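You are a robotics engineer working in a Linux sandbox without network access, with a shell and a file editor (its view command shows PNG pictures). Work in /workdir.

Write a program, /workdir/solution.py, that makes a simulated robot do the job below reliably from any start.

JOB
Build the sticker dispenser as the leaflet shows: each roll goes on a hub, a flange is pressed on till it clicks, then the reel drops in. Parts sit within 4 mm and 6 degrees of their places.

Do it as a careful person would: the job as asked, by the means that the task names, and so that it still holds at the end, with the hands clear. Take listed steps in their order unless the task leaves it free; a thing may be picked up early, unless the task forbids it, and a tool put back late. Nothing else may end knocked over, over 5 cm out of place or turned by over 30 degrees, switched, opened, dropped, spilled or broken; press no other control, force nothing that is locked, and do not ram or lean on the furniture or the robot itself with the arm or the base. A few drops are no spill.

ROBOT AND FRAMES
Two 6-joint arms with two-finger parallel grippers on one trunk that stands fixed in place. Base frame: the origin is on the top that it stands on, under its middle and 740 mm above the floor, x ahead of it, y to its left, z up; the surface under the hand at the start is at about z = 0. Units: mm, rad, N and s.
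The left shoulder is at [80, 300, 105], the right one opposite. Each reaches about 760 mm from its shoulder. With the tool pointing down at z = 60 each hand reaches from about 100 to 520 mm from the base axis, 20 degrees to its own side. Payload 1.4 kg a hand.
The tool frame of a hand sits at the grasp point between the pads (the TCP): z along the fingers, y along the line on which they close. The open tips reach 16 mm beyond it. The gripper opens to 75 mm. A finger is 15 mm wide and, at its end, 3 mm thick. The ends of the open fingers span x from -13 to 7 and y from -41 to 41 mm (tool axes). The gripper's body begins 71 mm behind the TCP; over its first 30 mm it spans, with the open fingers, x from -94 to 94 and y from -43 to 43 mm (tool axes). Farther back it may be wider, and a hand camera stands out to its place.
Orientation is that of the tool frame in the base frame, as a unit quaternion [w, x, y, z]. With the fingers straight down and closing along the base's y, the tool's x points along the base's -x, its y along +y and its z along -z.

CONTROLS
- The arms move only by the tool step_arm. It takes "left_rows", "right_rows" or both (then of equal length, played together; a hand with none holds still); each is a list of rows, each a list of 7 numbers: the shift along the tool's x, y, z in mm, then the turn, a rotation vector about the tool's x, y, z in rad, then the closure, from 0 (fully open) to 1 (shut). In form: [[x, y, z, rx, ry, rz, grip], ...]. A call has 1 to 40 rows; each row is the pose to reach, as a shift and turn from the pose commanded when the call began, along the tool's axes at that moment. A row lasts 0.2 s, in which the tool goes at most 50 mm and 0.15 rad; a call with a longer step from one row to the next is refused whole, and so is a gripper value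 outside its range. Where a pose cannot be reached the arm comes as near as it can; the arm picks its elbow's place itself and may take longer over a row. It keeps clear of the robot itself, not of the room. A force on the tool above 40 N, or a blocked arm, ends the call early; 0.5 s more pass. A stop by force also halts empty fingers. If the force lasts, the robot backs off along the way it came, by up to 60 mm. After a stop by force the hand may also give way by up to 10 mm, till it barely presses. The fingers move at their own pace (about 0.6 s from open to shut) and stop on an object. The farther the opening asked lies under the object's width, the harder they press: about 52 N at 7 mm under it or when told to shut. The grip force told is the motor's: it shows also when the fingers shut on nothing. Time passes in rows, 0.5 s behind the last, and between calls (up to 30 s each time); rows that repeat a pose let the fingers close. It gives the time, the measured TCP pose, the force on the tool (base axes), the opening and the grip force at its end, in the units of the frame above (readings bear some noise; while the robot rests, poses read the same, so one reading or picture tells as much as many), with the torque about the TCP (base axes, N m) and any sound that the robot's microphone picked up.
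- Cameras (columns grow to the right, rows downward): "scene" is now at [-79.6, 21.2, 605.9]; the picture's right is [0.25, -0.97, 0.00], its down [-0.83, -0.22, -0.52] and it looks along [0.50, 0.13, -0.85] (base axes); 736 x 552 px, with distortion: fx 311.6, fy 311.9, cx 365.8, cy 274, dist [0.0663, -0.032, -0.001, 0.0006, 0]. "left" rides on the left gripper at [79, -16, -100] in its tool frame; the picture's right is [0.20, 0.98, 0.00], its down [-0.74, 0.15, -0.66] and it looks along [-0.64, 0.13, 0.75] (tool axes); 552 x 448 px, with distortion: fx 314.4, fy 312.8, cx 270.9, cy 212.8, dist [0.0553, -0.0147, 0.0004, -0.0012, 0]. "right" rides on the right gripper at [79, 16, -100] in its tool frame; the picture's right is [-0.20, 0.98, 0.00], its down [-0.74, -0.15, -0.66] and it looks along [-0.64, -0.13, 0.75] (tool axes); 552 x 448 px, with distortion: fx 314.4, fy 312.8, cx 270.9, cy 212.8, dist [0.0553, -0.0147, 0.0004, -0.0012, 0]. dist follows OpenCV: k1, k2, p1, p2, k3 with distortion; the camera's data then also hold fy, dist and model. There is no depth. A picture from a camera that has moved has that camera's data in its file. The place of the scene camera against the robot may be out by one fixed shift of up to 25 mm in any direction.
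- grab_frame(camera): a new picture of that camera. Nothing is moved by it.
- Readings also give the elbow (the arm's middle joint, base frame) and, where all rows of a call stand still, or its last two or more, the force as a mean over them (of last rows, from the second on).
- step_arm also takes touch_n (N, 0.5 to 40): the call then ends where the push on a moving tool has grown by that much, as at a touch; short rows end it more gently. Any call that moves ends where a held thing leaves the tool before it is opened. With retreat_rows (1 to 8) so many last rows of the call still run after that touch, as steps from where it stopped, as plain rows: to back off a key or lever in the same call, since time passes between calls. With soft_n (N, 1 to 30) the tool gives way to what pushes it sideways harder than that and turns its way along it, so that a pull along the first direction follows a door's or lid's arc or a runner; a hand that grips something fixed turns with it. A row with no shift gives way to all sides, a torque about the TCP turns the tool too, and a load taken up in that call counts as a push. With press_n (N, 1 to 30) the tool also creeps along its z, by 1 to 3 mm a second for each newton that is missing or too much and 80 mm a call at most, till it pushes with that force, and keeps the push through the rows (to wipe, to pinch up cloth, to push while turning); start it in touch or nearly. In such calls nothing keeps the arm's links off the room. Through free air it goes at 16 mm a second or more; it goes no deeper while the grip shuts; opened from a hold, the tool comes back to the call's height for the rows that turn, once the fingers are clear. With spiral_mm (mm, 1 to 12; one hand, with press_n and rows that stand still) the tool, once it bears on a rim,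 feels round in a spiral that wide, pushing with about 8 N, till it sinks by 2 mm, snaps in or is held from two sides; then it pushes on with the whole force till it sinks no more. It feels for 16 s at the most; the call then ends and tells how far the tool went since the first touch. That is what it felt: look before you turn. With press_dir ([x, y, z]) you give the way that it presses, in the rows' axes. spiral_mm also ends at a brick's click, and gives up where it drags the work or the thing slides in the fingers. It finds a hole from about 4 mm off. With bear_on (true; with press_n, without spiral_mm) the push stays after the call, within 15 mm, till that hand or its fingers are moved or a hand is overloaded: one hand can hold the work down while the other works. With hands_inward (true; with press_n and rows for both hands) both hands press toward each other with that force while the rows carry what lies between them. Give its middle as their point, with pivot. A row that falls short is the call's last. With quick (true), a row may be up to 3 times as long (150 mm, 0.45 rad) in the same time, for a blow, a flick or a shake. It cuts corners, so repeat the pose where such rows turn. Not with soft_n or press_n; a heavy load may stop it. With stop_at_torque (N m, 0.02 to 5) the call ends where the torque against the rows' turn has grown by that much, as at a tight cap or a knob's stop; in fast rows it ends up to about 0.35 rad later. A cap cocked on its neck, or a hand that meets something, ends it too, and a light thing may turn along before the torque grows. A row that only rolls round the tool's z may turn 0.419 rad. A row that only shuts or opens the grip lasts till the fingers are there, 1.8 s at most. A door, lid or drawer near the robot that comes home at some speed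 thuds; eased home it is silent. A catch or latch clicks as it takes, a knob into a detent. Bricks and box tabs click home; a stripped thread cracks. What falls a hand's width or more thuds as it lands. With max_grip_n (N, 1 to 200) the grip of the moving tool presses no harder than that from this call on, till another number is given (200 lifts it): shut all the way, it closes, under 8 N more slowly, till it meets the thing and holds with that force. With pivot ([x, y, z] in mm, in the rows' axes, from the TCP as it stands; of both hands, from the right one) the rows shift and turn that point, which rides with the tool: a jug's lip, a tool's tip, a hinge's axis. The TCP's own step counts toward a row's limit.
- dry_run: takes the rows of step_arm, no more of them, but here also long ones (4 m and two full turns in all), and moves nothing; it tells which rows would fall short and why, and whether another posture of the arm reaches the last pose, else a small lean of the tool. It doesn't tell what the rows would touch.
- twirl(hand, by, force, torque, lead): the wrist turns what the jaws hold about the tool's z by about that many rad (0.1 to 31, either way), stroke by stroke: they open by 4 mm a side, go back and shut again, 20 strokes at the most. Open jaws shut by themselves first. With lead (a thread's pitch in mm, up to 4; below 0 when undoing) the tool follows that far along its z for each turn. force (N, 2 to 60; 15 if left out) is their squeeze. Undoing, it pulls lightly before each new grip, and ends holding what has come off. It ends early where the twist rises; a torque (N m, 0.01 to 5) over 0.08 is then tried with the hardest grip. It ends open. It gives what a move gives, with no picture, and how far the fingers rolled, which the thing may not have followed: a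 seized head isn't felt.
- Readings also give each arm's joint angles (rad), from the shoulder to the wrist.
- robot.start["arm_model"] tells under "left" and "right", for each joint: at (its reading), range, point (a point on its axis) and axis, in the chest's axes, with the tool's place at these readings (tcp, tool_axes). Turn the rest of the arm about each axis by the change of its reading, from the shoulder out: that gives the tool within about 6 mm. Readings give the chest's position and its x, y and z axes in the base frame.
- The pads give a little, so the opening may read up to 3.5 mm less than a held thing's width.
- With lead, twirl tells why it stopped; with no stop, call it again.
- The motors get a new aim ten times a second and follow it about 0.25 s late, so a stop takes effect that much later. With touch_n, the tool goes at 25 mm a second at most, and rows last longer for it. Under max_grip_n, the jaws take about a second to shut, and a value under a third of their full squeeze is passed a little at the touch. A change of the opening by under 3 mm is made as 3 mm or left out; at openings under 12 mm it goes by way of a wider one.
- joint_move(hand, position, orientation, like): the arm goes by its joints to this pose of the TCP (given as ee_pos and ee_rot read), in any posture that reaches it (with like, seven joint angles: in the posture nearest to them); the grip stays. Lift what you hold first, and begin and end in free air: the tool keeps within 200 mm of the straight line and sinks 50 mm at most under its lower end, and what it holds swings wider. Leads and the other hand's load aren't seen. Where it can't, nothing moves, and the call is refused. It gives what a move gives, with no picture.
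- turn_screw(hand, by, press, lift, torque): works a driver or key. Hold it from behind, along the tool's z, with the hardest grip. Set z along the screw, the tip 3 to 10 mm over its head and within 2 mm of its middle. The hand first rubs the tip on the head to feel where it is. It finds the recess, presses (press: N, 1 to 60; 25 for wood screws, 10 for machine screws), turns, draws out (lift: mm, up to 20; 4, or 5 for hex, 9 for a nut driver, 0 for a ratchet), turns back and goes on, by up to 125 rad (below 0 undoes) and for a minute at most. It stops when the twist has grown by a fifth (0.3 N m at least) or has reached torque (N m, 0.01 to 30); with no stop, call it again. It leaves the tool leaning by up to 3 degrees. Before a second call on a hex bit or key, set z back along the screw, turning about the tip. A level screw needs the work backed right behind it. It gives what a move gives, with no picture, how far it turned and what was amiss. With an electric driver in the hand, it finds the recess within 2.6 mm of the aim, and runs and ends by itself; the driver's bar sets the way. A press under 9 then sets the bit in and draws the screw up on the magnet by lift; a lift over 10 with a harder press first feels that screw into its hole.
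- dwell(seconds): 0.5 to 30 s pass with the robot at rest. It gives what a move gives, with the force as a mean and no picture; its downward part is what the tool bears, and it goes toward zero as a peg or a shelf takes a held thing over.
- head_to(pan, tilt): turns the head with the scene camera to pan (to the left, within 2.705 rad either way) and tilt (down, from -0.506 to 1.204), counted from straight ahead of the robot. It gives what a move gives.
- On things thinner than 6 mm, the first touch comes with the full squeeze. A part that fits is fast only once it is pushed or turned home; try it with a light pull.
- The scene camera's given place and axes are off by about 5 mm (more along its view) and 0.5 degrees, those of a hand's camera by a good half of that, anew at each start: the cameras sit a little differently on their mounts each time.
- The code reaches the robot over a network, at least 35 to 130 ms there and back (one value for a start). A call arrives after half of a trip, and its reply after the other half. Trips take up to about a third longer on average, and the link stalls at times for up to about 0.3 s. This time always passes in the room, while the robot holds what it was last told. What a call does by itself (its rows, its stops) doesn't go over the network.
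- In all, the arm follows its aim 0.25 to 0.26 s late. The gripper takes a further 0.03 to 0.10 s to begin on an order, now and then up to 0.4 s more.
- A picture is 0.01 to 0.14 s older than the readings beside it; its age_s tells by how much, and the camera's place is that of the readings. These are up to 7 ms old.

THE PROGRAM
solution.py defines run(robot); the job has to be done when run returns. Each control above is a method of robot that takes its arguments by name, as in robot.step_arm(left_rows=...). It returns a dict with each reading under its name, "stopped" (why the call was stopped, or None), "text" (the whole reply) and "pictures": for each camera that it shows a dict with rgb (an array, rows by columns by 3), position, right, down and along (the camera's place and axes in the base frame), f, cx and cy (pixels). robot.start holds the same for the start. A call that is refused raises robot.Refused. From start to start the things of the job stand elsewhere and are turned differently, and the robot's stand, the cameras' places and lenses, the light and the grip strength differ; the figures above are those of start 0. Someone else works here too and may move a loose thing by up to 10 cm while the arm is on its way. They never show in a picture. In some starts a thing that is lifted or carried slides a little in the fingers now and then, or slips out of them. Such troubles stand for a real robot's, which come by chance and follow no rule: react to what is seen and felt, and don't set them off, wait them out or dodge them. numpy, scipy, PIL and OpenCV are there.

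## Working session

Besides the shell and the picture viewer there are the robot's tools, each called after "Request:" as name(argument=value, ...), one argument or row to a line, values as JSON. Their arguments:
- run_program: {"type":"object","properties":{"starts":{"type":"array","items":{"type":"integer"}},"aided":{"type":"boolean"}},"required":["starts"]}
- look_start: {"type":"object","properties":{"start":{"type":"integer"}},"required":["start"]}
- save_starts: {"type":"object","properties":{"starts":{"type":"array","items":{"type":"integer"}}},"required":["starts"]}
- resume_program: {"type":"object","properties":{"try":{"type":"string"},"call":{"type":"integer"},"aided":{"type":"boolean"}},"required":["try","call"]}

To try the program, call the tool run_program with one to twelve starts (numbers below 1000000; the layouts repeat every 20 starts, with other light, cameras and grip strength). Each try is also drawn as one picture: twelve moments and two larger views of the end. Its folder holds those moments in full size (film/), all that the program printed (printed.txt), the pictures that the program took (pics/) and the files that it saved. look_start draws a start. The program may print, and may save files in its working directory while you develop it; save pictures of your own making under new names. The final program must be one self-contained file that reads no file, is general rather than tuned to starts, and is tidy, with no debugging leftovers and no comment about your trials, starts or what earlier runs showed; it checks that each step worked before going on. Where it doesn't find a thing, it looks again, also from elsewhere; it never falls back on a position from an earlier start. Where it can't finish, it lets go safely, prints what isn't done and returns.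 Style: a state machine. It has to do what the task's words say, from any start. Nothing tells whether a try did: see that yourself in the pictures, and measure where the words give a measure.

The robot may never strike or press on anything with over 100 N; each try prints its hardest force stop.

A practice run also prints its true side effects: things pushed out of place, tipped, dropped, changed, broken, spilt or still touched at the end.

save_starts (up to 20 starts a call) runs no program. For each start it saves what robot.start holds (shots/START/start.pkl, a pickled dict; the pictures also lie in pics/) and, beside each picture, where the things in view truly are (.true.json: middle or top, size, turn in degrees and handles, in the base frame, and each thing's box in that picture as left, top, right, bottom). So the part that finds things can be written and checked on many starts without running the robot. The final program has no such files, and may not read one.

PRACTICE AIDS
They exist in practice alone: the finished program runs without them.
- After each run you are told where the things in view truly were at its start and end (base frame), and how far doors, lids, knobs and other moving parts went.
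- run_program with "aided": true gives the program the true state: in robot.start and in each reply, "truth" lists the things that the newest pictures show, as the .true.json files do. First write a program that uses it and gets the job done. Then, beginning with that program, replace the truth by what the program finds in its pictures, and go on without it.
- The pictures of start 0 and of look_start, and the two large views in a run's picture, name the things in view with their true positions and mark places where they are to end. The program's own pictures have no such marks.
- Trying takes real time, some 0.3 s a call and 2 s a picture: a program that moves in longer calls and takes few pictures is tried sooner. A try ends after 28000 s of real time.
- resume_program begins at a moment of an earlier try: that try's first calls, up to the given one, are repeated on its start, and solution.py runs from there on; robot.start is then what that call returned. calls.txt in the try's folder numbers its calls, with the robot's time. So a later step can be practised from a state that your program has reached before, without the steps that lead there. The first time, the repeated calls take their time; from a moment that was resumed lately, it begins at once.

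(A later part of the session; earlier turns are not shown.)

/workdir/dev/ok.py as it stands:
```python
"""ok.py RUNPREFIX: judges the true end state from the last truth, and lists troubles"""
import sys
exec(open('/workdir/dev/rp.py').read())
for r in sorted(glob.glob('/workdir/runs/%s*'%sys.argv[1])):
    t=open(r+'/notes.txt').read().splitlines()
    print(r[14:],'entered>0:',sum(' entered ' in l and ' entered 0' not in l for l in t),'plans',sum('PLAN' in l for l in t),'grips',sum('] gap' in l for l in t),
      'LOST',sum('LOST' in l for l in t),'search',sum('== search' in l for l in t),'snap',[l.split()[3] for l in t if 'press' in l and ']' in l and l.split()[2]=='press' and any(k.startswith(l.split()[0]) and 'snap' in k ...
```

Request:
run_program(
  starts=[68,65,71,78,67,60,63,64,66,69,70,59],
  aided=true,
)

```text
start 68: the program ran to its end; ended at 737 s after 443 calls; force stops 0; side effects: none; picture: runs/039_start68/film.png
truly, at the start (base frame, mm): dispenser base middle [375.0, 30.0, 52.0], turned -90.0 degrees; side cheek middle [440.0, 230.0, 49.0], turned 180.0 degrees; reel hub middle [428.0, 171.0, 28.0], turned -175.0 degrees; yellow sticker roll middle [362.0, -292.0, 30.0], turned -112.0 degrees; side cheek middle [440.0, -170.0, 49.0], turned 180.0 degrees; reel hub middle [411.0, -144.0, 44.0], turned 93.0 degrees; red sticker roll middle [402.0, 346.0, 30.0], turned -128.0 degrees; peel bar middle [254.0, 30.0, 23.0], turned -90.0 degrees; reel flange middle [196.0, 260.0, 11.0], turned 98.0 degrees; reel flange middle [213.0, -189.0, 15.0], turned 63.0 degrees; yellow t-shirt middle [329.0, -528.0, 32.0], its own corners (two of the hem, then the upper outer ends) [[325.0, -449.0, 1.0], [333.0, -521.0, 1.0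], [231.0, -577.0, 1.0], [406.0, -473.0, 1.0]], the middle of its top edge [307.0, -612.0, 5.0], 20% lying open; green work board middle [355.0, 30.0, 12.0], turned -90.0 degrees; sticker dispenser leaflet middle [631.0, 86.0, 133.0], turned -90.0 degrees; duster middle [282.0, 595.0, 20.0], its own corners [[341.0, 618.0, 1.0], [401.0, 563.0, 24.0], [206.0, 548.0, 1.0], [282.0, 695.0, 1.0]], 23% lying open
truly, at the end (base frame, mm): dispenser base middle [375.0, 30.0, 52.0], turned -90.0 degrees; side cheek middle [375.0, 117.0, 55.0], turned -90.0 degrees; reel hub middle [394.0, -18.0, 74.0], turned -180.0 degrees; yellow sticker roll middle [392.0, 77.0, 73.0], turned 0.0 degrees; side cheek middle [375.0, -57.0, 55.0], turned -90.0 degrees; reel hub middle [392.0, 77.0, 74.0], turned 0.0 degrees; red sticker roll middle [394.0, -18.0, 73.0], turned -180.0 degrees; peel bar middle [344.0, 28.0, 49.0], turned -90.0 degrees; reel flange middle [394.0, -46.0, 74.0], turned 0.0 degrees; reel flange middle [392.0, 105.0, 74.0], turned 0.0 degrees; duster middle [282.0, 595.0, 20.0], its own corners [[341.0, 618.0, 1.0], [401.0, 563.0, 24.0], [206.0, 548.0, 1.0], [282.0, 695.0, 1.0]], 23% lying open; yellow t-shirt middle [329.0, -528.0, 32.0], its own corners (two of the hem, then the upper outer ends) [[325.0, -449.0, 1.0], [333.0, -521.0, 1.0], [231.0, -577.0, 1.0], [406.0, -473.0, 1.0]], the middle of its top edge [307.0, -612.0, 5.0], 20% lying open
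Trouble with cheek 2: the left hand does not get to its place.
Trouble with the bar: the bar has slipped in the fingers.
The dispenser is built.
calls 443 t 736.5 real 934/1146

start 65: the program ran to its end; ended at 635 s after 395 calls; force stops 0; side effects: none; picture: runs/039_start65/film.png
truly, at the start (base frame, mm): dispenser base middle [375.0, 30.0, 52.0], turned -90.0 degrees; side cheek middle [440.0, 230.0, 49.0], turned 180.0 degrees; reel hub middle [335.0, 215.0, 55.0], turned 90.0 degrees; yellow sticker roll middle [507.0, -239.0, 27.0], turned 153.0 degrees; side cheek middle [440.0, -170.0, 49.0], turned 180.0 degrees; reel hub middle [412.0, -141.0, 44.0], turned -82.0 degrees; red sticker roll middle [261.0, 186.0, 30.0], turned -98.0 degrees; peel bar middle [254.0, 30.0, 23.0], turned -90.0 degrees; reel flange middle [263.0, 367.0, 15.0], turned -34.0 degrees; reel flange middle [246.0, -201.0, 15.0], turned -119.0 degrees; yellow t-shirt middle [329.0, -528.0, 32.0], its own corners (two of the hem, then the upper outer ends) [[325.0, -449.0, 1.0], [333.0, -521.0, 1.0], [231.0, -577.0, 1.0], [406.0, -473.0, 1.0]], the middle of its top edge [307.0, -612.0, 5.0], 20% lying open; green work board middle [355.0, 30.0, 12.0], turned -90.0 degrees; sticker dispenser leaflet middle [618.0, 45.0, 133.0], turned -92.0 degrees; duster middle [282.0, 595.0, 20.0], its own corners [[341.0, 618.0, 1.0], [401.0, 563.0, 24.0], [206.0, 548.0, 1.0], [282.0, 695.0, 1.0]], 23% lying open
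truly, at the end (base frame, mm): dispenser base middle [375.0, 30.0, 52.0], turned -90.0 degrees; side cheek middle [375.0, 117.0, 55.0], turned -90.0 degrees; reel hub middle [393.0, 77.0, 74.0], turned 0.0 degrees; yellow sticker roll middle [393.0, 77.0, 73.0], turned 0.0 degrees; side cheek middle [375.0, -57.0, 55.0], turned -90.0 degrees; reel hub middle [393.0, -18.0, 74.0], turned -179.0 degrees; red sticker roll middle [393.0, -17.0, 73.0], turned 1.0 degrees; peel bar middle [345.0, 31.0, 49.0], turned -90.0 degrees; reel flange middle [393.0, 105.0, 74.0], turned -180.0 degrees; reel flange middle [393.0, -46.0, 74.0], turned 1.0 degrees; duster middle [282.0, 595.0, 20.0], its own corners [[341.0, 618.0, 1.0], [401.0, 563.0, 24.0], [206.0, 548.0, 1.0], [282.0, 695.0, 1.0]], 23% lying open; yellow t-shirt middle [329.0, -528.0, 32.0], its own corners (two of the hem, then the upper outer ends) [[325.0, -449.0, 1.0], [333.0, -521.0, 1.0], [231.0, -577.0, 1.0], [406.0, -473.0, 1.0]], the middle of its top edge [307.0, -612.0, 5.0], 20% lying open
The dispenser is built.
calls 395 t 634.8 real 906/1101

start 71: the program ran to its end; ended at 480 s after 308 calls; force stops 0; side effects: none; picture: runs/039_start71/film.png
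truly, at the start (base frame, mm): dispenser base middle [375.0, 30.0, 52.0], turned -90.0 degrees; side cheek middle [440.0, 230.0, 49.0], turned 180.0 degrees; reel hub middle [349.0, 245.0, 53.0], turned 107.0 degrees; yellow sticker roll middle [400.0, -322.0, 27.0], turned -172.0 degrees; side cheek middle [440.0, -170.0, 49.0], turned 180.0 degrees; reel hub middle [335.0, -155.0, 55.0], turned 90.0 degrees; red sticker roll middle [419.0, 383.0, 27.0], turned -116.0 degrees; peel bar middle [254.0, 30.0, 23.0], turned -90.0 degrees; reel flange middle [209.0, 374.0, 13.0], turned -145.0 degrees; reel flange middle [240.0, -175.0, 15.0], turned 66.0 degrees; yellow t-shirt middle [329.0, -528.0, 32.0], its own corners (two of the hem, then the upper outer ends) [[325.0, -449.0, 1.0], [333.0, -521.0, 1.0], [231.0, -577.0, 1.0], [406.0, -473.0, 1.0]], the middle of its top edge [307.0, -612.0, 5.0], 20% lying open; green work board middle [355.0, 30.0, 12.0], turned -90.0 degrees; sticker dispenser leaflet middle [623.0, 50.0, 133.0], turned -92.0 degrees; duster middle [282.0, 595.0, 20.0], its own corners [[341.0, 618.0, 1.0], [401.0, 563.0, 24.0], [206.0, 548.0, 1.0], [282.0, 695.0, 1.0]], 23% lying open
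truly, at the end (base frame, mm): dispenser base middle [375.0, 30.0, 52.0], turned -90.0 degrees; side cheek middle [375.0, 117.0, 55.0], turned -90.0 degrees; reel hub middle [394.0, -18.0, 74.0], turned 0.0 degrees; yellow sticker roll middle [393.0, 77.0, 73.0], turned 0.0 degrees; side cheek middle [375.0, -57.0, 55.0], turned -90.0 degrees; reel hub middle [393.0, 77.0, 74.0], turned 180.0 degrees; red sticker roll middle [394.0, -17.0, 73.0], turned 0.0 degrees; peel bar middle [345.0, 30.0, 49.0], turned -90.0 degrees; reel flange middle [394.0, -46.0, 74.0], turned 0.0 degrees; reel flange middle [393.0, 105.0, 74.0], turned 180.0 degrees; duster middle [282.0, 595.0, 20.0], its own corners [[341.0, 618.0, 1.0], [401.0, 563.0, 24.0], [206.0, 548.0, 1.0], [282.0, 695.0, 1.0]], 23% lying open; yellow t-shirt middle [329.0, -528.0, 32.0], its own corners (two of the hem, then the upper outer ends) [[325.0, -449.0, 1.0], [333.0, -521.0, 1.0], [231.0, -577.0, 1.0], [406.0, -473.0, 1.0]], the middle of its top edge [307.0, -612.0, 5.0], 20% lying open
The dispenser is built.
calls 308 t 479.8 real 689/837

start 78: the program ran to its end; ended at 573 s after 351 calls; force stops 0; side effects: none; picture: runs/039_start78/film.png
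truly, at the start (base frame, mm): dispenser base middle [398.0, 5.0, 52.0], turned -87.0 degrees; side cheek middle [440.0, 230.0, 49.0], turned 180.0 degrees; reel hub middle [385.0, 233.0, 53.0], turned -177.0 degrees; yellow sticker roll middle [468.0, -267.0, 30.0], turned -17.0 degrees; side cheek middle [440.0, -170.0, 49.0], turned 180.0 degrees; reel hub middle [376.0, -184.0, 53.0], turned 53.0 degrees; red sticker roll middle [462.0, 417.0, 21.0], turned 94.0 degrees; peel bar middle [254.0, 30.0, 23.0], turned -90.0 degrees; reel flange middle [234.0, 252.0, 15.0], turned 14.0 degrees; reel flange middle [194.0, -225.0, 11.0], turned 47.0 degrees; yellow t-shirt middle [329.0, -528.0, 32.0], its own corners (two of the hem, then the upper outer ends) [[325.0, -449.0, 1.0], [333.0, -521.0, 1.0], [231.0, -577.0, 1.0], [406.0, -473.0, 1.0]], the middle of its top edge [307.0, -612.0, 5.0], 20% lying open; green work board middle [355.0, 30.0, 12.0], turned -90.0 degrees; duster middle [282.0, 595.0, 20.0], its own corners [[341.0, 618.0, 1.0], [401.0, 563.0, 24.0], [206.0, 548.0, 1.0], [282.0, 695.0, 1.0]], 23% lying open; sticker dispenser leaflet middle [628.0, 19.0, 133.0], turned -89.0 degrees
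truly, at the end (base frame, mm): dispenser base middle [398.0, 5.0, 52.0], turned -87.0 degrees; side cheek middle [394.0, 92.0, 55.0], turned -87.0 degrees; reel hub middle [418.0, -42.0, 74.0], turned 3.0 degrees; yellow sticker roll middle [413.0, 52.0, 73.0], turned -177.0 degrees; side cheek middle [402.0, -82.0, 55.0], turned -87.0 degrees; reel hub middle [413.0, 53.0, 74.0], turned -177.0 degrees; red sticker roll middle [418.0, -41.0, 73.0], turned -177.0 degrees; peel bar middle [368.0, 2.0, 49.0], turned -87.0 degrees; reel flange middle [419.0, -70.0, 74.0], turned -177.0 degrees; reel flange middle [412.0, 81.0, 74.0], turned 3.0 degrees; duster middle [282.0, 595.0, 20.0], its own corners [[341.0, 618.0, 1.0], [401.0, 563.0, 24.0], [206.0, 548.0, 1.0], [282.0, 695.0, 1.0]], 23% lying open; yellow t-shirt middle [329.0, -528.0, 32.0], its own corners (two of the hem, then the upper outer ends) [[325.0, -449.0, 1.0], [333.0, -521.0, 1.0], [231.0, -577.0, 1.0], [406.0, -473.0, 1.0]], the middle of its top edge [307.0, -612.0, 5.0], 20% lying open
The dispenser is built.
calls 351 t 572.9 real 830/966

start 67: the program ran to its end; ended at 550 s after 352 calls; force stops 0; side effects: none; picture: runs/039_start67/film.png
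truly, at the start (base frame, mm): dispenser base middle [401.0, 104.0, 52.0], turned 85.0 degrees; side cheek middle [440.0, 330.0, 49.0], turned -180.0 degrees; reel hub middle [388.0, 336.0, 46.0], turned -101.0 degrees; yellow sticker roll middle [402.0, -200.0, 30.0], turned 17.0 degrees; side cheek middle [440.0, -70.0, 49.0], turned 180.0 degrees; reel hub middle [335.0, -55.0, 55.0], turned 90.0 degrees; red sticker roll middle [387.0, 445.0, 30.0], turned -6.0 degrees; peel bar middle [254.0, 130.0, 23.0], turned -90.0 degrees; reel flange middle [207.0, -151.0, 13.0], turned -22.0 degrees; yellow t-shirt middle [329.0, -428.0, 32.0], its own corners (two of the hem, then the upper outer ends) [[325.0, -349.0, 1.0], [333.0, -421.0, 1.0], [231.0, -477.0, 1.0], [406.0, -373.0, 1.0]], the middle of its top edge [307.0, -512.0, 5.0], 20% lying open; green work board middle [355.0, 130.0, 12.0], turned -90.0 degrees; sticker dispenser leaflet middle [628.0, 128.0, 133.0], turned -90.0 degrees; duster middle [282.0, 695.0, 20.0], its own corners [[341.0, 718.0, 1.0], [401.0, 663.0, 24.0], [206.0, 648.0, 1.0], [282.0, 795.0, 1.0]], 23% lying open
truly, at the end (base frame, mm): dispenser base middle [401.0, 104.0, 52.0], turned 85.0 degrees; side cheek middle [409.0, 191.0, 55.0], turned 85.0 degrees; reel hub middle [387.0, 154.0, 74.0], turned -5.0 degrees; yellow sticker roll middle [378.0, 57.0, 73.0], turned 175.0 degrees; side cheek middle [393.0, 17.0, 55.0], turned 85.0 degrees; reel hub middle [379.0, 58.0, 74.0], turned 175.0 degrees; red sticker roll middle [387.0, 154.0, 73.0], turned 175.0 degrees; peel bar middle [430.0, 101.0, 49.0], turned -95.0 degrees; reel flange middle [390.0, 181.0, 74.0], turned -5.0 degrees; reel flange middle [376.0, 30.0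, 74.0], turned -5.0 degrees; duster middle [282.0, 695.0, 20.0], its own corners [[341.0, 718.0, 1.0], [401.0, 663.0, 24.0], [206.0, 648.0, 1.0], [282.0, 795.0, 1.0]], 23% lying open; yellow t-shirt middle [329.0, -428.0, 32.0], its own corners (two of the hem, then the upper outer ends) [[325.0, -349.0, 1.0], [333.0, -421.0, 1.0], [231.0, -477.0, 1.0], [406.0, -373.0, 1.0]], the middle of its top edge [307.0, -512.0, 5.0], 20% lying open
Trouble with cheek 2: the cheek has slipped in the fingers.
The dispenser is built.
calls 352 t 549.7 real 789/948

start 60: the program ran to its end; ended at 582 s after 387 calls; force stops 0; side effects: none; picture: runs/039_start60/film.png
truly, at the start (base frame, mm): dispenser base middle [375.0, 130.0, 52.0], turned -90.0 degrees; side cheek middle [440.0, 330.0, 49.0], turned 180.0 degrees; reel hub middle [335.0, 315.0, 55.0], turned 90.0 degrees; yellow sticker roll middle [372.0, -219.0, 28.0], turned 35.0 degrees; side cheek middle [440.0, -70.0, 49.0], turned 180.0 degrees; reel hub middle [384.0, -82.0, 53.0], turned -92.0 degrees; red sticker roll middle [393.0, 481.0, 28.0], turned -145.0 degrees; peel bar middle [254.0, 130.0, 23.0], turned -90.0 degrees; reel flange middle [199.0, 389.0, 12.0], turned -93.0 degrees; reel flange middle [168.0, -232.0, 6.0], turned -104.0 degrees; yellow t-shirt middle [329.0, -428.0, 32.0], its own corners (two of the hem, then the upper outer ends) [[325.0, -349.0, 1.0], [333.0, -421.0, 1.0], [231.0, -477.0, 1.0], [406.0, -373.0, 1.0]], the middle of its top edge [307.0, -512.0, 5.0], 20% lying open; green work board middle [355.0, 130.0, 12.0], turned -90.0 degrees; sticker dispenser leaflet middle [615.0, 27.0, 133.0], turned -88.0 degrees; duster middle [282.0,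 695.0, 20.0], its own corners [[341.0, 718.0, 1.0], [401.0, 663.0, 24.0], [206.0, 648.0, 1.0], [282.0, 795.0, 1.0]], 23% lying open
truly, at the end (base frame, mm): dispenser base middle [375.0, 130.0, 52.0], turned -90.0 degrees; side cheek middle [375.0, 217.0, 55.0], turned -90.0 degrees; reel hub middle [393.0, 84.0, 74.0], turned 180.0 degrees; yellow sticker roll middle [393.0, 178.0, 73.0], turned 179.0 degrees; side cheek middle [375.0, 43.0, 55.0], turned -90.0 degrees; reel hub middle [393.0, 177.0, 74.0], turned -1.0 degrees; red sticker roll middle [393.0, 84.0, 73.0], turned 0.0 degrees; peel bar middle [344.0, 130.0, 49.0], turned -90.0 degrees; reel flange middle [393.0, 56.0, 74.0], turned 0.0 degrees; reel flange middle [393.0, 205.0, 74.0], turned 179.0 degrees; duster middle [282.0, 695.0, 20.0], its own corners [[341.0, 718.0, 1.0], [401.0, 663.0, 24.0], [206.0, 648.0, 1.0], [282.0, 795.0, 1.0]], 23% lying open; yellow t-shirt middle [329.0, -428.0, 32.0], its own corners (two of the hem, then the upper outer ends) [[325.0, -349.0, 1.0], [333.0, -421.0, 1.0], [231.0, -477.0, 1.0], [406.0, -373.0, 1.0]], the middle of its top edge [307.0, -512.0, 5.0], 20% lying open
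The dispenser is built.
calls 387 t 582.4 real 825/969

start 63: the program ran to its end; ended at 495 s after 291 calls; force stops 0; side effects: none; picture: runs/039_start63/film.png
truly, at the start (base frame, mm): dispenser base middle [390.0, 221.0, 52.0], turned -70.0 degrees; side cheek middle [440.0, 430.0, 49.0], turned 180.0 degrees; reel hub middle [335.0, 415.0, 55.0], turned 90.0 degrees; yellow sticker roll middle [396.0, -105.0, 30.0], turned 165.0 degrees; side cheek middle [440.0, 30.0, 49.0], turned 180.0 degrees; reel hub middle [335.0, 45.0, 55.0], turned 90.0 degrees; red sticker roll middle [453.0, 557.0, 30.0], turned -63.0 degrees; peel bar middle [254.0, 230.0, 23.0], turned -90.0 degrees; reel flange middle [57.0, 481.0, 6.0], turned -171.0 degrees; reel flange middle [133.0, 16.0, 6.0], turned -41.0 degrees; yellow t-shirt middle [329.0, -328.0, 32.0], its own corners (two of the hem, then the upper outer ends) [[325.0, -249.0, 1.0], [333.0, -321.0, 1.0], [231.0, -377.0, 1.0], [406.0, -273.0, 1.0]], the middle of its top edge [307.0, -412.0, 5.0], 20% lying open; duster middle [282.0, 795.0, 20.0], its own corners [[341.0, 818.0, 1.0], [401.0, 763.0, 24.0], [206.0, 748.0, 1.0], [282.0, 895.0, 1.0]], 23% lying open; green work board middle [355.0, 230.0, 12.0], turned -90.0 degrees
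truly, at the end (base frame, mm): dispenser base middle [390.0, 221.0, 52.0], turned -70.0 degrees; side cheek middle [419.0, 139.0, 55.0], turned -70.0 degrees; reel hub middle [391.0, 272.0, 74.0], turned -160.0 degrees; yellow sticker roll middle [391.0, 273.0, 73.0], turned 20.0 degrees; side cheek middle [360.0, 303.0, 55.0], turned -70.0 degrees; reel hub middle [423.0, 184.0, 74.0], turned 20.0 degrees; red sticker roll middle [423.0, 184.0, 73.0], turned 20.0 degrees; peel bar middle [361.0, 210.0, 49.0], turned -70.0 degrees; reel flange middle [381.0, 298.0, 74.0], turned -160.0 degrees; reel flange middle [433.0, 157.0, 74.0], turned -160.0 degrees; duster middle [282.0, 795.0, 20.0], its own corners [[341.0, 818.0, 1.0], [401.0, 763.0, 24.0], [206.0, 748.0, 1.0], [282.0, 895.0, 1.0]], 23% lying open; yellow t-shirt middle [329.0, -328.0, 32.0], its own corners (two of the hem, then the upper outer ends) [[325.0, -249.0, 1.0], [333.0, -321.0, 1.0], [231.0, -377.0, 1.0], [406.0, -273.0, 1.0]], the middle of its top edge [307.0, -412.0, 5.0], 20% lying open
Trouble with the red reel: the right hand does not get to its place.
The dispenser is built.
calls 291 t 494.5 real 728/865

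start 64: the program ran to its end; ended at 469 s after 278 calls; force stops 0; side effects: none; picture: runs/039_start64/film.png
truly, at the start (base frame, mm): dispenser base middle [375.0, 230.0, 52.0], turned -90.0 degrees; side cheek middle [440.0, 430.0, 49.0], turned 180.0 degrees; reel hub middle [335.0, 415.0, 55.0], turned 90.0 degrees; yellow sticker roll middle [330.0, -92.0, 30.0], turned -140.0 degrees; side cheek middle [440.0, 30.0, 49.0], turned 180.0 degrees; reel hub middle [335.0, 45.0, 55.0], turned 90.0 degrees; peel bar middle [254.0, 230.0, 23.0], turned -90.0 degrees; reel flange middle [129.0, 463.0, 6.0], turned -167.0 degrees; reel flange middle [208.0, -41.0, 13.0], turned -117.0 degrees; yellow t-shirt middle [329.0, -328.0, 32.0], its own corners (two of the hem, then the upper outer ends) [[325.0, -249.0, 1.0], [333.0, -321.0, 1.0], [231.0, -377.0, 1.0], [406.0, -273.0, 1.0]], the middle of its top edge [307.0, -412.0, 5.0], 20% lying open; green work board middle [355.0, 230.0, 12.0], turned -90.0 degrees; sticker dispenser leaflet middle [631.0, 241.0, 133.0], turned -91.0 degrees
truly, at the end (base frame, mm): dispenser base middle [375.0, 230.0, 52.0], turned -90.0 degrees; side cheek middle [375.0, 143.0, 55.0], turned -90.0 degrees; reel hub middle [392.0, 278.0, 74.0], turned 180.0 degrees; yellow sticker roll middle [392.0, 278.0, 73.0], turned 0.0 degrees; side cheek middle [375.0, 317.0, 55.0], turned -90.0 degrees; reel hub middle [393.0, 183.0, 74.0], turned -180.0 degrees; red sticker roll middle [394.0, 183.0, 73.0], turned -180.0 degrees; peel bar middle [345.0, 231.0, 49.0], turned -90.0 degrees; reel flange middle [393.0, 155.0, 74.0], turned -180.0 degrees; reel flange middle [392.0, 306.0, 74.0], turned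 180.0 degrees; duster middle [282.0, 795.0, 20.0], its own corners [[341.0, 818.0, 1.0], [401.0, 763.0, 24.0], [206.0, 748.0, 1.0], [282.0, 895.0, 1.0]], 23% lying open; yellow t-shirt middle [329.0, -328.0, 32.0], its own corners (two of the hem, then the upper outer ends) [[325.0, -249.0, 1.0], [333.0, -321.0, 1.0], [231.0, -377.0, 1.0], [406.0, -273.0, 1.0]], the middle of its top edge [307.0, -412.0, 5.0], 20% lying open
The dispenser is built.
calls 278 t 468.5 real 707/849

start 66: the program ran to its end; ended at 586 s after 372 calls; force stops 0; side effects: none; picture: runs/039_start66/film.png
truly, at the start (base frame, mm): dispenser base middle [375.0, 30.0, 52.0], turned -90.0 degrees; side cheek middle [440.0, 230.0, 49.0], turned 180.0 degrees; reel hub middle [373.0, 206.0, 53.0], turned 65.0 degrees; yellow sticker roll middle [431.0, -304.0, 30.0], turned -105.0 degrees; side cheek middle [440.0, -170.0, 49.0], turned 180.0 degrees; reel hub middle [327.0, -187.0, 53.0], turned -160.0 degrees; red sticker roll middle [428.0, 346.0, 30.0], turned 87.0 degrees; peel bar middle [254.0, 30.0, 23.0], turned -90.0 degrees; reel flange middle [241.0, 251.0, 15.0], turned -85.0 degrees; reel flange middle [223.0, -195.0, 15.0], turned 73.0 degrees; yellow t-shirt middle [329.0, -528.0, 32.0], its own corners (two of the hem, then the upper outer ends) [[325.0, -449.0, 1.0], [333.0, -521.0, 1.0], [231.0, -577.0, 1.0], [406.0, -473.0, 1.0]], the middle of its top edge [307.0, -612.0, 5.0], 20% lying open; green work board middle [355.0, 30.0, 12.0], turned -90.0 degrees; duster middle [282.0, 595.0, 20.0], its own corners [[341.0, 618.0, 1.0], [401.0, 563.0, 24.0], [206.0, 548.0, 1.0], [282.0, 695.0, 1.0]], 23% lying open; sticker dispenser leaflet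 middle [625.0, 26.0, 133.0], turned -91.0 degrees
truly, at the end (base frame, mm): dispenser base middle [375.0, 30.0, 52.0], turned -90.0 degrees; side cheek middle [375.0, 117.0, 55.0], turned -90.0 degrees; reel hub middle [393.0, 76.0, 74.0], turned 180.0 degrees; yellow sticker roll middle [393.0, 76.0, 73.0], turned 0.0 degrees; side cheek middle [375.0, -57.0, 55.0], turned -90.0 degrees; reel hub middle [393.0, -17.0, 74.0], turned 0.0 degrees; red sticker roll middle [393.0, -18.0, 73.0], turned -180.0 degrees; peel bar middle [344.0, 31.0, 49.0], turned -90.0 degrees; reel flange middle [393.0, 104.0, 74.0], turned 0.0 degrees; reel flange middle [393.0, -45.0, 74.0], turned 0.0 degrees; duster middle [282.0, 595.0, 20.0], its own corners [[341.0, 618.0, 1.0], [401.0, 563.0, 24.0], [206.0, 548.0, 1.0], [282.0, 695.0, 1.0]], 23% lying open; yellow t-shirt middle [329.0, -528.0, 32.0], its own corners (two of the hem, then the upper outer ends) [[325.0, -449.0, 1.0], [333.0, -521.0, 1.0], [231.0, -577.0, 1.0], [406.0, -473.0, 1.0]], the middle of its top edge [307.0, -612.0, 5.0], 20% lying open
The dispenser is built.
calls 372 t 586.3 real 865/1023

start 69: the program ran to its end; ended at 532 s after 307 calls; force stops 0; side effects: none; picture: runs/039_start69/film.png
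truly, at the start (base frame, mm): dispenser base middle [375.0, 130.0, 52.0], turned -90.0 degrees; side cheek middle [440.0, 330.0, 49.0], turned 180.0 degrees; reel hub middle [341.0, 284.0, 53.0], turned -87.0 degrees; yellow sticker roll middle [421.0, -202.0, 30.0], turned -60.0 degrees; side cheek middle [440.0, -70.0, 49.0], turned 180.0 degrees; reel hub middle [335.0, -55.0, 55.0], turned 90.0 degrees; red sticker roll middle [375.0, 488.0, 26.0], turned 69.0 degrees; peel bar middle [254.0, 130.0, 23.0], turned -90.0 degrees; reel flange middle [222.0, -239.0, 6.0], turned 68.0 degrees; yellow t-shirt middle [329.0, -428.0, 32.0], its own corners (two of the hem, then the upper outer ends) [[325.0, -349.0, 1.0], [333.0, -421.0, 1.0], [231.0, -477.0, 1.0], [406.0, -373.0, 1.0]], the middle of its top edge [307.0, -512.0, 5.0], 20% lying open; green work board middle [355.0, 130.0, 12.0], turned -90.0 degrees; sticker dispenser leaflet middle [615.0, 112.0, 133.0], turned -91.0 degrees; duster middle [282.0, 695.0, 20.0], its own corners [[341.0, 718.0, 1.0], [401.0, 663.0, 24.0], [206.0, 648.0, 1.0], [282.0, 795.0, 1.0]], 23% lying open
truly, at the end (base frame, mm): dispenser base middle [375.0, 130.0, 52.0], turned -90.0 degrees; side cheek middle [375.0, 217.0, 55.0], turned -90.0 degrees; reel hub middle [393.0, 83.0, 74.0], turned 0.0 degrees; yellow sticker roll middle [393.0, 177.0, 73.0], turned 0.0 degrees; side cheek middle [375.0, 43.0, 55.0], turned -90.0 degrees; reel hub middle [393.0, 177.0, 74.0], turned -180.0 degrees; red sticker roll middle [393.0, 83.0, 73.0], turned -180.0 degrees; peel bar middle [345.0, 130.0, 49.0], turned -90.0 degrees; reel flange middle [393.0, 55.0, 74.0], turned 0.0 degrees; reel flange middle [393.0, 205.0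, 74.0], turned -180.0 degrees; duster middle [282.0, 695.0, 20.0], its own corners [[341.0, 718.0, 1.0], [401.0, 663.0, 24.0], [206.0, 648.0, 1.0], [282.0, 795.0, 1.0]], 23% lying open; yellow t-shirt middle [329.0, -428.0, 32.0], its own corners (two of the hem, then the upper outer ends) [[325.0, -349.0, 1.0], [333.0, -421.0, 1.0], [231.0, -477.0, 1.0], [406.0, -373.0, 1.0]], the middle of its top edge [307.0, -512.0, 5.0], 20% lying open
The dispenser is built.
calls 307 t 531.9 real 784/934

start 70: the program ran to its end; ended at 528 s after 320 calls; force stops 0; side effects: none; picture: runs/039_start70/film.png
truly, at the start (base frame, mm): dispenser base middle [346.0, 24.0, 52.0], turned -173.0 degrees; side cheek middle [390.0, 280.0, 49.0], turned 180.0 degrees; reel hub middle [323.0, 253.0, 53.0], turned -2.0 degrees; yellow sticker roll middle [335.0, -232.0, 30.0], turned 155.0 degrees; side cheek middle [390.0, -120.0, 49.0], turned 180.0 degrees; reel hub middle [285.0, -105.0, 55.0], turned 90.0 degrees; red sticker roll middle [390.0, 412.0, 30.0], turned 76.0 degrees; peel bar middle [204.0, 80.0, 23.0], turned -90.0 degrees; reel flange middle [209.0, 306.0, 15.0], turned -88.0 degrees; reel flange middle [117.0, -133.0, 6.0], turned 87.0 degrees; yellow t-shirt middle [279.0, -478.0, 32.0], its own corners (two of the hem, then the upper outer ends) [[275.0, -399.0, 1.0], [283.0, -471.0, 1.0], [181.0, -527.0, 1.0], [356.0, -423.0, 1.0]], the middle of its top edge [257.0, -562.0, 5.0], 20% lying open; green work board middle [305.0, 80.0, 12.0], turned -90.0 degrees; sticker dispenser leaflet middle [576.0, 92.0, 133.0], turned -90.0 degrees; duster middle [232.0, 645.0, 20.0], its own corners [[291.0, 668.0, 1.0], [351.0, 613.0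, 24.0], [156.0, 598.0, 1.0], [232.0, 745.0, 1.0]], 23% lying open
truly, at the end (base frame, mm): dispenser base middle [346.0, 24.0, 52.0], turned -173.0 degrees; side cheek middle [432.0, 35.0, 55.0], turned -173.0 degrees; reel hub middle [301.0, 0.0, 74.0], turned -83.0 degrees; yellow sticker roll middle [394.0, 11.0, 73.0], turned 97.0 degrees; side cheek middle [260.0, 13.0, 55.0], turned -173.0 degrees; reel hub middle [395.0, 12.0, 74.0], turned -83.0 degrees; red sticker roll middle [301.0, 0.0, 73.0], turned -83.0 degrees; peel bar middle [341.0, 54.0, 49.0], turned 7.0 degrees; reel flange middle [273.0, -3.0, 74.0], turned -83.0 degrees; reel flange middle [422.0, 15.0, 74.0], turned -83.0 degrees; duster middle [232.0, 645.0, 20.0], its own corners [[291.0, 668.0, 1.0], [351.0, 613.0, 24.0], [156.0, 598.0, 1.0], [232.0, 745.0, 1.0]], 23% lying open; yellow t-shirt middle [279.0, -478.0, 32.0], its own corners (two of the hem, then the upper outer ends) [[275.0, -399.0, 1.0], [283.0, -471.0, 1.0], [181.0, -527.0, 1.0], [356.0, -423.0, 1.0]], the middle of its top edge [257.0, -562.0, 5.0], 20% lying open
Trouble with the flange on the yellow roll: there is no free way for the right arm.
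The dispenser is built.
calls 320 t 528.3 real 768/927

start 59: the program ran to its end; ended at 535 s after 332 calls; force stops 0; side effects: none; picture: runs/039_start59/film.png
truly, at the start (base frame, mm): dispenser base middle [389.0, 127.0, 52.0], turned -63.0 degrees; side cheek middle [440.0, 330.0, 49.0], turned 180.0 degrees; reel hub middle [335.0, 315.0, 55.0], turned 90.0 degrees; yellow sticker roll middle [441.0, -280.0, 21.0], turned 169.0 degrees; side cheek middle [440.0, -70.0, 49.0], turned 180.0 degrees; reel hub middle [335.0, -55.0, 55.0], turned 90.0 degrees; red sticker roll middle [443.0, 512.0, 21.0], turned 89.0 degrees; peel bar middle [254.0, 130.0, 23.0], turned -90.0 degrees; reel flange middle [224.0, 392.0, 15.0], turned -52.0 degrees; reel flange middle [124.0, -145.0, 6.0], turned 119.0 degrees; yellow t-shirt middle [329.0, -428.0, 32.0], its own corners (two of the hem, then the upper outer ends) [[325.0, -349.0, 1.0], [333.0, -421.0, 1.0], [231.0, -477.0, 1.0], [406.0, -373.0, 1.0]], the middle of its top edge [307.0, -512.0, 5.0], 20% lying open; green work board middle [355.0, 130.0, 12.0], turned -90.0 degrees; sticker dispenser leaflet middle [628.0, 89.0, 133.0], turned -92.0 degrees; duster middle [282.0, 695.0, 20.0], its own corners [[341.0, 718.0, 1.0], [401.0, 663.0, 24.0], [206.0, 648.0, 1.0], [282.0, 795.0, 1.0]], 23% lying open
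truly, at the end (base frame, mm): dispenser base middle [389.0, 127.0, 52.0], turned -63.0 degrees; side cheek middle [349.0, 204.0, 55.0], turned -63.0 degrees; reel hub middle [426.0, 94.0, 74.0], turned -153.0 degrees; yellow sticker roll middle [384.0, 176.0, 73.0], turned 28.0 degrees; side cheek middle [428.0, 49.0, 55.0], turned -63.0 degrees; reel hub middle [384.0, 176.0, 74.0], turned -153.0 degrees; red sticker roll middle [426.0, 95.0, 73.0], turned -153.0 degrees; peel bar middle [362.0, 113.0, 49.0], turned -63.0 degrees; reel flange middle [439.0, 69.0, 74.0], turned 27.0 degrees; reel flange middle [372.0, 201.0, 74.0], turned -153.0 degrees; duster middle [282.0, 695.0, 20.0], its own corners [[341.0, 718.0, 1.0], [401.0, 663.0, 24.0], [206.0, 648.0, 1.0], [282.0, 795.0, 1.0]], 23% lying open; yellow t-shirt middle [329.0, -428.0, 32.0], its own corners (two of the hem, then the upper outer ends) [[325.0, -349.0, 1.0], [333.0, -421.0, 1.0], [231.0, -477.0, 1.0], [406.0, -373.0, 1.0]], the middle of its top edge [307.0, -512.0, 5.0], 20% lying open
The dispenser is built.
calls 332 t 535.2 real 770/912
```

```bash
cd /workdir; python3 dev/ok.py 039 | cut -c1-260; for s in 68 67 63 70; do echo "--- $s"; grep -m1 -B9 -A7 "TROUBLE" runs/039_start$s/notes.txt | grep -v "== " | cut -c1-210; done
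```

```text
039_start59 entered>0: 0 plans 11 grips 10 LOST 0 search 0 snap ['28', '25'] [] []
039_start60 entered>0: 6 plans 11 grips 11 LOST 0 search 0 snap ['21', '21'] [] []
039_start63 entered>0: 0 plans 9 grips 9 LOST 0 search 0 snap ['25', '21'] ['220  the right hand does not get to its plac'] []
039_start64 entered>0: 0 plans 10 grips 9 LOST 0 search 0 snap ['25', '28'] [] []
039_start65 entered>0: 4 plans 16 grips 13 LOST 0 search 0 snap ['21', '28'] [] []
039_start66 entered>0: 0 plans 12 grips 12 LOST 0 search 0 snap ['25', '25'] [] []
039_start67 entered>0: 0 plans 11 grips 11 LOST 0 search 0 snap ['28', '25'] ['59  the cheek has slipped in the fingers'] []
039_start68 entered>0: 0 plans 18 grips 16 LOST 1 search 0 snap ['28', '21'] ['57  the left hand does not get to its place', '408  the bar has slipped in the fingers'] []
039_start69 entered>0: 0 plans 10 grips 10 LOST 0 search 0 snap ['21', '25'] [] []
039_start70 entered>0: 0 plans 12 grips 11 LOST 0 search 0 snap ['28', '25'] ['95  there is no free way for the right arm'] []
039_start71 entered>0: 1 plans 11 grips 10 LOST 0 search 0 snap ['28', '31'] [] []
039_start78 entered>0: 4 plans 11 grips 11 LOST 0 search 0 snap ['25', '28'] [] []
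--- 68
[49 98s] at grasp [-0.3 -0.4 -1.1]
[50 99s] gap 22.7 24 51.1
[52 101s]   look 19 l [ 0.1  0.7 -1.2] [ 0.4 -0.2 -0. ] hc hub[-0.4  0.1  0.6]
[52 101s] travel left 3
[54 108s]   look 20 l [ 2.2 -1.5  0.4] [-0.5 -0.3  0.3] rh hub[-0.1  0.1 -1.6]
[54 108s] bring [ 1.7 -0.2  4.7] [0.2 0.1 0.4]
[56 111s]   look 21 l [ 0.3 -0.3  0.6] [-0.2 -0.3  0. ] rh
[57 113s] TROUBLE the left hand does not get to its place
[60 120s]   look 22 l [0.9 0.2 0.3] [-0.1 -0.4  0.2] hrh hub[-2.1 -0.4  8.8]
[60 120s] travel left 1
[62 122s]   look 23 l [-0.6  0.9  0.3] [-0.1 -0.3  0.1] hr
[62 122s] bring [ 0. -0. -0.] [-0. -0. -0.]
[64 124s]   look 24 l [-0.8  1.1  0.2] [ 0.  -0.2  0.1] h
--- 67
[51 101s] take miss 36.0 [-1.8 -1.8 -1.4] [0.3 0.1 0.2]
[53 103s]   look 18 l [-0.2 -0.1 -0.2] [-0.1 -0.   0. ] hcrf
[53 103s] take miss 22 [0.8 0.1 2.2] [-0.1 -0.1 -0. ]
[55 106s] at grasp [-0.6  0.6 -0.7]
[56 107s] gap 9.4 10 52.0
[58 110s]   look 19 l [-0.  -0.6  0.1] [-0.2 -0.1 -0.1] chrf cheek[-1.3  0.2  0.9]
[58 110s] travel left 2
[59 113s] REPLY step_arm stopped in row 11 (left hand): the held thing left the tool; the commanded pose is now the measured one stopped in row 11 (left hand): the held thing left the tool; the commanded pose i
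[59 113s] TROUBLE the cheek has slipped in the fingers
[60 117s] travel left 1
[63 121s]   overview 20 NEW cheek[436. 339.  48.]
[64 121s]   overview 21
[64 121s] travel left 1
--- 63
[211 360s] at grasp [-0.8 -0.4 -0.3]
[212 362s] gap 52.5 54 22.5
[214 364s]   look 73 r [ 0.5  0.1 -0.2] [-0.1 -0.  -0.3] hbB hub[-0.5  0.3  1.9]
[214 364s] travel right 3
[217 376s]   look 74 r [-4.9  1.4  0.6] [-0.7  0.3  0.3] hbB hub[1.  0.4 1.3]
[217 376s] bring [-0.4 -0.4  1.6] [ 0.1  0.  -0. ]
[219 380s]   look 75 r [-1.8  1.1  0.5] [-0.2  0.   0.2] hbB hub[ 0.1 -0.6 -0.6]
[220 382s] TROUBLE the right hand does not get to its place
[223 388s]   look 76 r [ 0.3 -0.4 -1.1] [-0.4  0.1  0. ] hbB hub[-0.3  0.6  0.4]
[223 388s] travel right 1
[225 390s]   look 77 r [-0.3  0.  -0.3] [-0.4  0.1  0.1] hbB
[225 390s] bring [-0.   0.1  0. ] [0. 0. 0.]
[227 393s]   look 78 r [-0.2  0.2 -0.1] [-0.2  0.   0.1] hbB hub[ 0.6 -0.1 -0.4]
--- 70
[92 166s]   overview 31
[92 166s] travel right 2
[94 172s]   look 32 r [-0.  -0.7 -1. ] [-0.8  0.1 -0.2] bf flange*[-0.3  1.2  0. ]
[95 172s]   overview 33
[95 172s] PLAN the flange on the yellow roll | flange [ 129.  -121.3    6. ] right lean -6 cost 7.68 to [297.7 -93.3  77. ] hub
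[95 172s] TROUBLE there is no free way for the right arm
[96 179s] travel right 1
[98 186s]   overview 34
[99 186s]   overview 35
[99 186s] PLAN the flange on the yellow roll | flange [ 129.  -121.3    6. ] right lean -12 cost 7.97 to [297.7 -93.3  77. ] hub
```

```bash
cd /workdir; cat dev/q1.py | head -20; python3 dev/q1.py 039_start68 55 58; python3 dev/q1.py 039_start63 218 221; grep "PLAN" runs/039_start68/notes.txt runs/039_start65/notes.txt | cut -d: -f2- | cut -c1-150; grep "entered" runs/039_start6[05]/notes.txt runs/039_start78/notes.txt | grep -v "entered 0" | cut -c6-150
```

```text
"""q1.py RUN A B: readings and commands"""
import sys
exec(open('/workdir/dev/rp.py').read())
R=replies(sys.argv[1])
for i in range(int(sys.argv[2])-1,int(sys.argv[3])):
    n,kw,r=R[i]
    if n=='step_arm':
        h=[k for k in kw if k.endswith('rows')][0][:-5]; rows=np.array(kw[h+'_rows'])
        print(i+1,h[0],len(rows),'last',rows[-1,:3].round(1),(rows[-1,3:6]/DEG).round(1),'pos',np.array(r[h+'_ee_pos']),'F',np.array(r[h+'_force']),'q',(np.array(r[h+'_joint angles'])[[0,1,3,4,5,6]]).round(2).tolist(),r['stopped'] or '')
    else: print(i+1,n)
55 l 5 last [ 2.4  2.  18.2] [-1.1  3.6  0. ] pos [314.3 312.5  51.4] F [-3.   0.4  6.2] q [-0.06, 0.01, 2.1, 0.89, 1.54, -0.07] 
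56 grab_frame
57 l 7 last [ 1.2  0.1 10.8] [0.1 9.2 0.1] pos [318.8 312.7  46.8] F [ 3.3 -0.4 11. ] q [-0.05, 0.15, 1.97, 1.0, 1.55, -0.07] 
58 dwell
218 r 9 last [40.4 27.9 31.1] [-3.5  2.1  3.1] pos [418.7 183.2 104.1] F [-2.7 -3.2 -1.7] q [0.88, 0.72, 1.14, 0.5, 1.16, -1.07] 
219 grab_frame
220 r 2 last [ 1.1 -0.5  0.7] [-1.3  0.8  1. ] pos [420.5 182.6 102.3] F [-9.8 -9.8 -4.1] q [0.88, 0.74, 1.09, 0.55, 1.16, -1.06] 
221 dwell
[17 41s] PLAN cheek 1 | cheek [433.5 220.7  48.6] left lean -12 cost 5.11 to [368.9 107.4  14.9] base
[42 82s] PLAN cheek 2 | hub [ 406.1 -154.2   44.3] left lean -108 cost 9.47 to [257.  305.1  43.8] board
[45 89s] PLAN cheek 2 | hub [ 406.2 -154.2   44.1] left lean -120 cost 9.69 to [257.  305.1  43.8] board
[71 129s] PLAN cheek 2 | cheek [ 435.3 -179.9   48.7] right lean -42 cost 9.79 to [369.3 -66.4  15. ] base
[101 172s] PLAN the hub for the yellow roll | hub [298.3 304.6  28.9] left lean -96 cost 18.91 to [149.5 -43.3   3. ] board
[126 226s] PLAN the hub for the yellow roll | hub [142.9 -68.   39.1] right lean 0 cost 4.32 to [ 329.9 -164.8   11. ] board
[152 266s] PLAN the yellow roll | yellow [ 357.9 -302.6   29.7] right lean -12 cost 4.45 to [ 329.8 -165.2   33. ] hub
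[176 298s] PLAN the flange on the yellow roll | flange [ 207.5 -199.5   14.4] right lean -6 cost 6.75 to [ 329.6 -165.1   77. ] hub
[209 340s] PLAN the yellow reel | hub [ 329.6 -165.2   55. ] left lean 50 cost 11.49 to [387.2  23.6  73.7] base
[243 397s] PLAN the hub for the red roll | hub [421.5 160.8  26.7] left lean -120 cost 17.07 to [107.8  79.5  34.8] board
[265 439s] PLAN the hub for the red roll | hub [148.6  79.   19.6] left lean -96 cost 15.54 to [278.9 324.3  12. ] board
[285 477s] PLAN the hub for the red roll | hub [298.5 307.2  46.5] left lean -24 cost 4.74 to [328.5 205.2  11. ] board
[309 508s] PLAN the red roll | red [395.8 336.9  30.1] left lean -12 cost 4.42 to [327.9 205.4  33. ] hub
[330 539s] PLAN the flange on the red roll | flange [189.1 250.2  11.7] left lean 8 cost 10.05 to [328.5 205.4  77. ] hub
[356 573s] PLAN the red reel | hub [328.  205.8  55. ] right lean 50 cost 10.92 to [387.5  17.   73.6] base
[364 597s] PLAN the red reel | hub [328.3 205.7  57.1] right lean 50 cost 10.11 to [387.5  16.9  73.6] base
[396 657s] PLAN the bar | bar [248.6  19.8  23.2] right lean 75 cost 9.13 to [339.4  20.2  48.3] base
[416 690s] PLAN the bar | bar [249.3  18.   23.2] left lean 75 cost 9.24 to [339.4  20.2  48.3] base
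[17 44s] PLAN cheek 1 | cheek [433.5 235.4  48.5] left lean -12 cost 5.01 to [368.5 122.3  15. ] base
[46 87s] PLAN cheek 2 | hub [ 406.4 -135.5   43. ] left lean -120 cost 10.09 to [327.5 320.2  43.8] board
[49 94s] PLAN cheek 2 | hub [ 406.1 -135.9   43.5] right lean -120 cost 10.2 to [ 292.1 -249.7   43.8] board
[68 130s] PLAN cheek 2 | cheek [ 434.  -164.2   48.8] right lean -12 cost 6.12 to [368.  -51.6  15.1] base
[91 164s] PLAN the yellow roll | yellow [ 501.3 -234.9   26.8] right lean -48 cost 7.86 to [328.4 220.3  33. ] hub
[120 220s] PLAN the flange on the yellow roll | flange [256.1 373.   15.1] left lean -6 cost 7.31 to [328.4 220.4  77. ] hub
[148 261s] PLAN the yellow reel | hub [328.6 220.2  55. ] left lean 50 cost 9.12 to [386.9  38.1  73.7] base
[151 267s] PLAN the yellow reel | hub [328.7 229.1  54.8] left lean 50 cost 9.24 to [386.9  38.1  73.7] base
[179 313s] PLAN the hub for the red roll | hub [ 331.6 -249.    27.9] right lean -96 cost 16.24 to [ 349.1 -269.    12. ] board
[199 352s] PLAN the hub for the red roll | hub [ 366.4 -248.6   46.6] right lean -24 cost 5.11 to [ 328.4 -149.7   11. ] board
[244 405s] PLAN the red roll | red [254.9 198.6  25.3] right lean -24 cost 6.37 to [ 328.5 -149.8   33. ] hub
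[247 411s] PLAN the red roll | red [254.9 192.6  30.1] right lean -24 cost 5.64 to [ 328.5 -149.8   33. ] hub
[274 449s] PLAN the flange on the red roll | flange [ 239.4 -195.5   14.9] right lean -6 cost 7.36 to [ 328.4 -149.9   77. ] hub
[301 485s] PLAN the red reel | hub [ 328. -150.   55.] right lean 50 cost 8.97 to [386.5  32.5  73.6] base
[332 537s] PLAN the bar | bar [247.9  34.9  23. ] right lean 75 cost 9.16 to [338.9  35.2  48.3] base
[362 587s] PLAN the red reel | hub [385.9 -12.7  70.3] right lean 66 cost 5.83 to [387.   32.1  73.6] base
039_start60/notes.txt:[213 338s] entered 1 10.26 of 10 [-3.   3.2 -0.8] spot [-1.4  1.   0. ] off [ 0.3 -0.1  0. ]
039_start60/notes.txt:[218 342s] entered 2 10.03 of 10 [ 1.  -1.3  3. ] spot [ 0.7 -0.5 -0. ] off [-0.2 -0.1  0. ]
039_start60/notes.txt:[227 349s] entered 3 10.01 of 10 [-1.6  0.5  2.2] spot [0.4 1.3 0. ] off [-0.4  1.1  0. ]
039_start60/notes.txt:[237 357s] entered 4 10.08 of 10 [ 1.4 -1.9  3.5] spot [0.4 1.3 0. ] off [ 0.8 -0.8  0. ]
039_start60/notes.txt:[242 361s] entered 5 10.28 of 10 [ 3.  -3.7  3.7] spot [0.4 1.3 0. ] off [-0.5  0.9  0. ]
039_start60/notes.txt:[256 371s] entered 6 3.35 of 10 [ 2.9 -2.7  0.7] spot [0.4 1.3 0. ] off [-0.7 -0.6  0. ]
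039_start65/notes.txt:[221 381s] entered 1 10.11 of 10 [-2.5 -1.9  5.5] spot [-0.4 -0.1  0. ] off [-0.4 -0.6  0. ]
039_start65/notes.txt:[228 388s] entered 2 9.81 of 10 [1.6 0.5 2.3] spot [-1.6 -0.6  0. ] off [1.9 0.  0. ]
039_start65/notes.txt:[233 393s] entered 3 10.0 of 10 [ 0.9 -0.3  8.2] spot [-1.6 -0.6  0. ] off [0.5 0.3 0. ]
039_start65/notes.txt:[237 397s] entered 4 3.41 of 10 [0.  0.9 1.2] spot [0.8 0.3 0. ] off [-1.5 -0.8  0. ]
039_start78/notes.txt:[70 122s] entered 1 13.43 of 14.0 [ 0.2 -0.2  1.5] spot [-0.  -0.4  0. ] off [ 0.7 -0.5  0. ]
039_start78/notes.txt:[77 129s] entered 2 14.09 of 14.0 [ 2.6 -0.3  6.6] spot [-0.2 -1.7  0. ] off [-1.  -0.2  0. ]
039_start78/notes.txt:[84 135s] entered 3 14.1 of 14.0 [8.5 0.4 5.6] spot [-0.2 -1.7  0. ] off [ 0.2 -0.2  0. ]
039_start78/notes.txt:[90 140s] entered 4 9.58 of 14.0 [1.8 0.  2.6] spot [0.1 0.9 0. ] off [ 0.1 -0.3  0. ]
```

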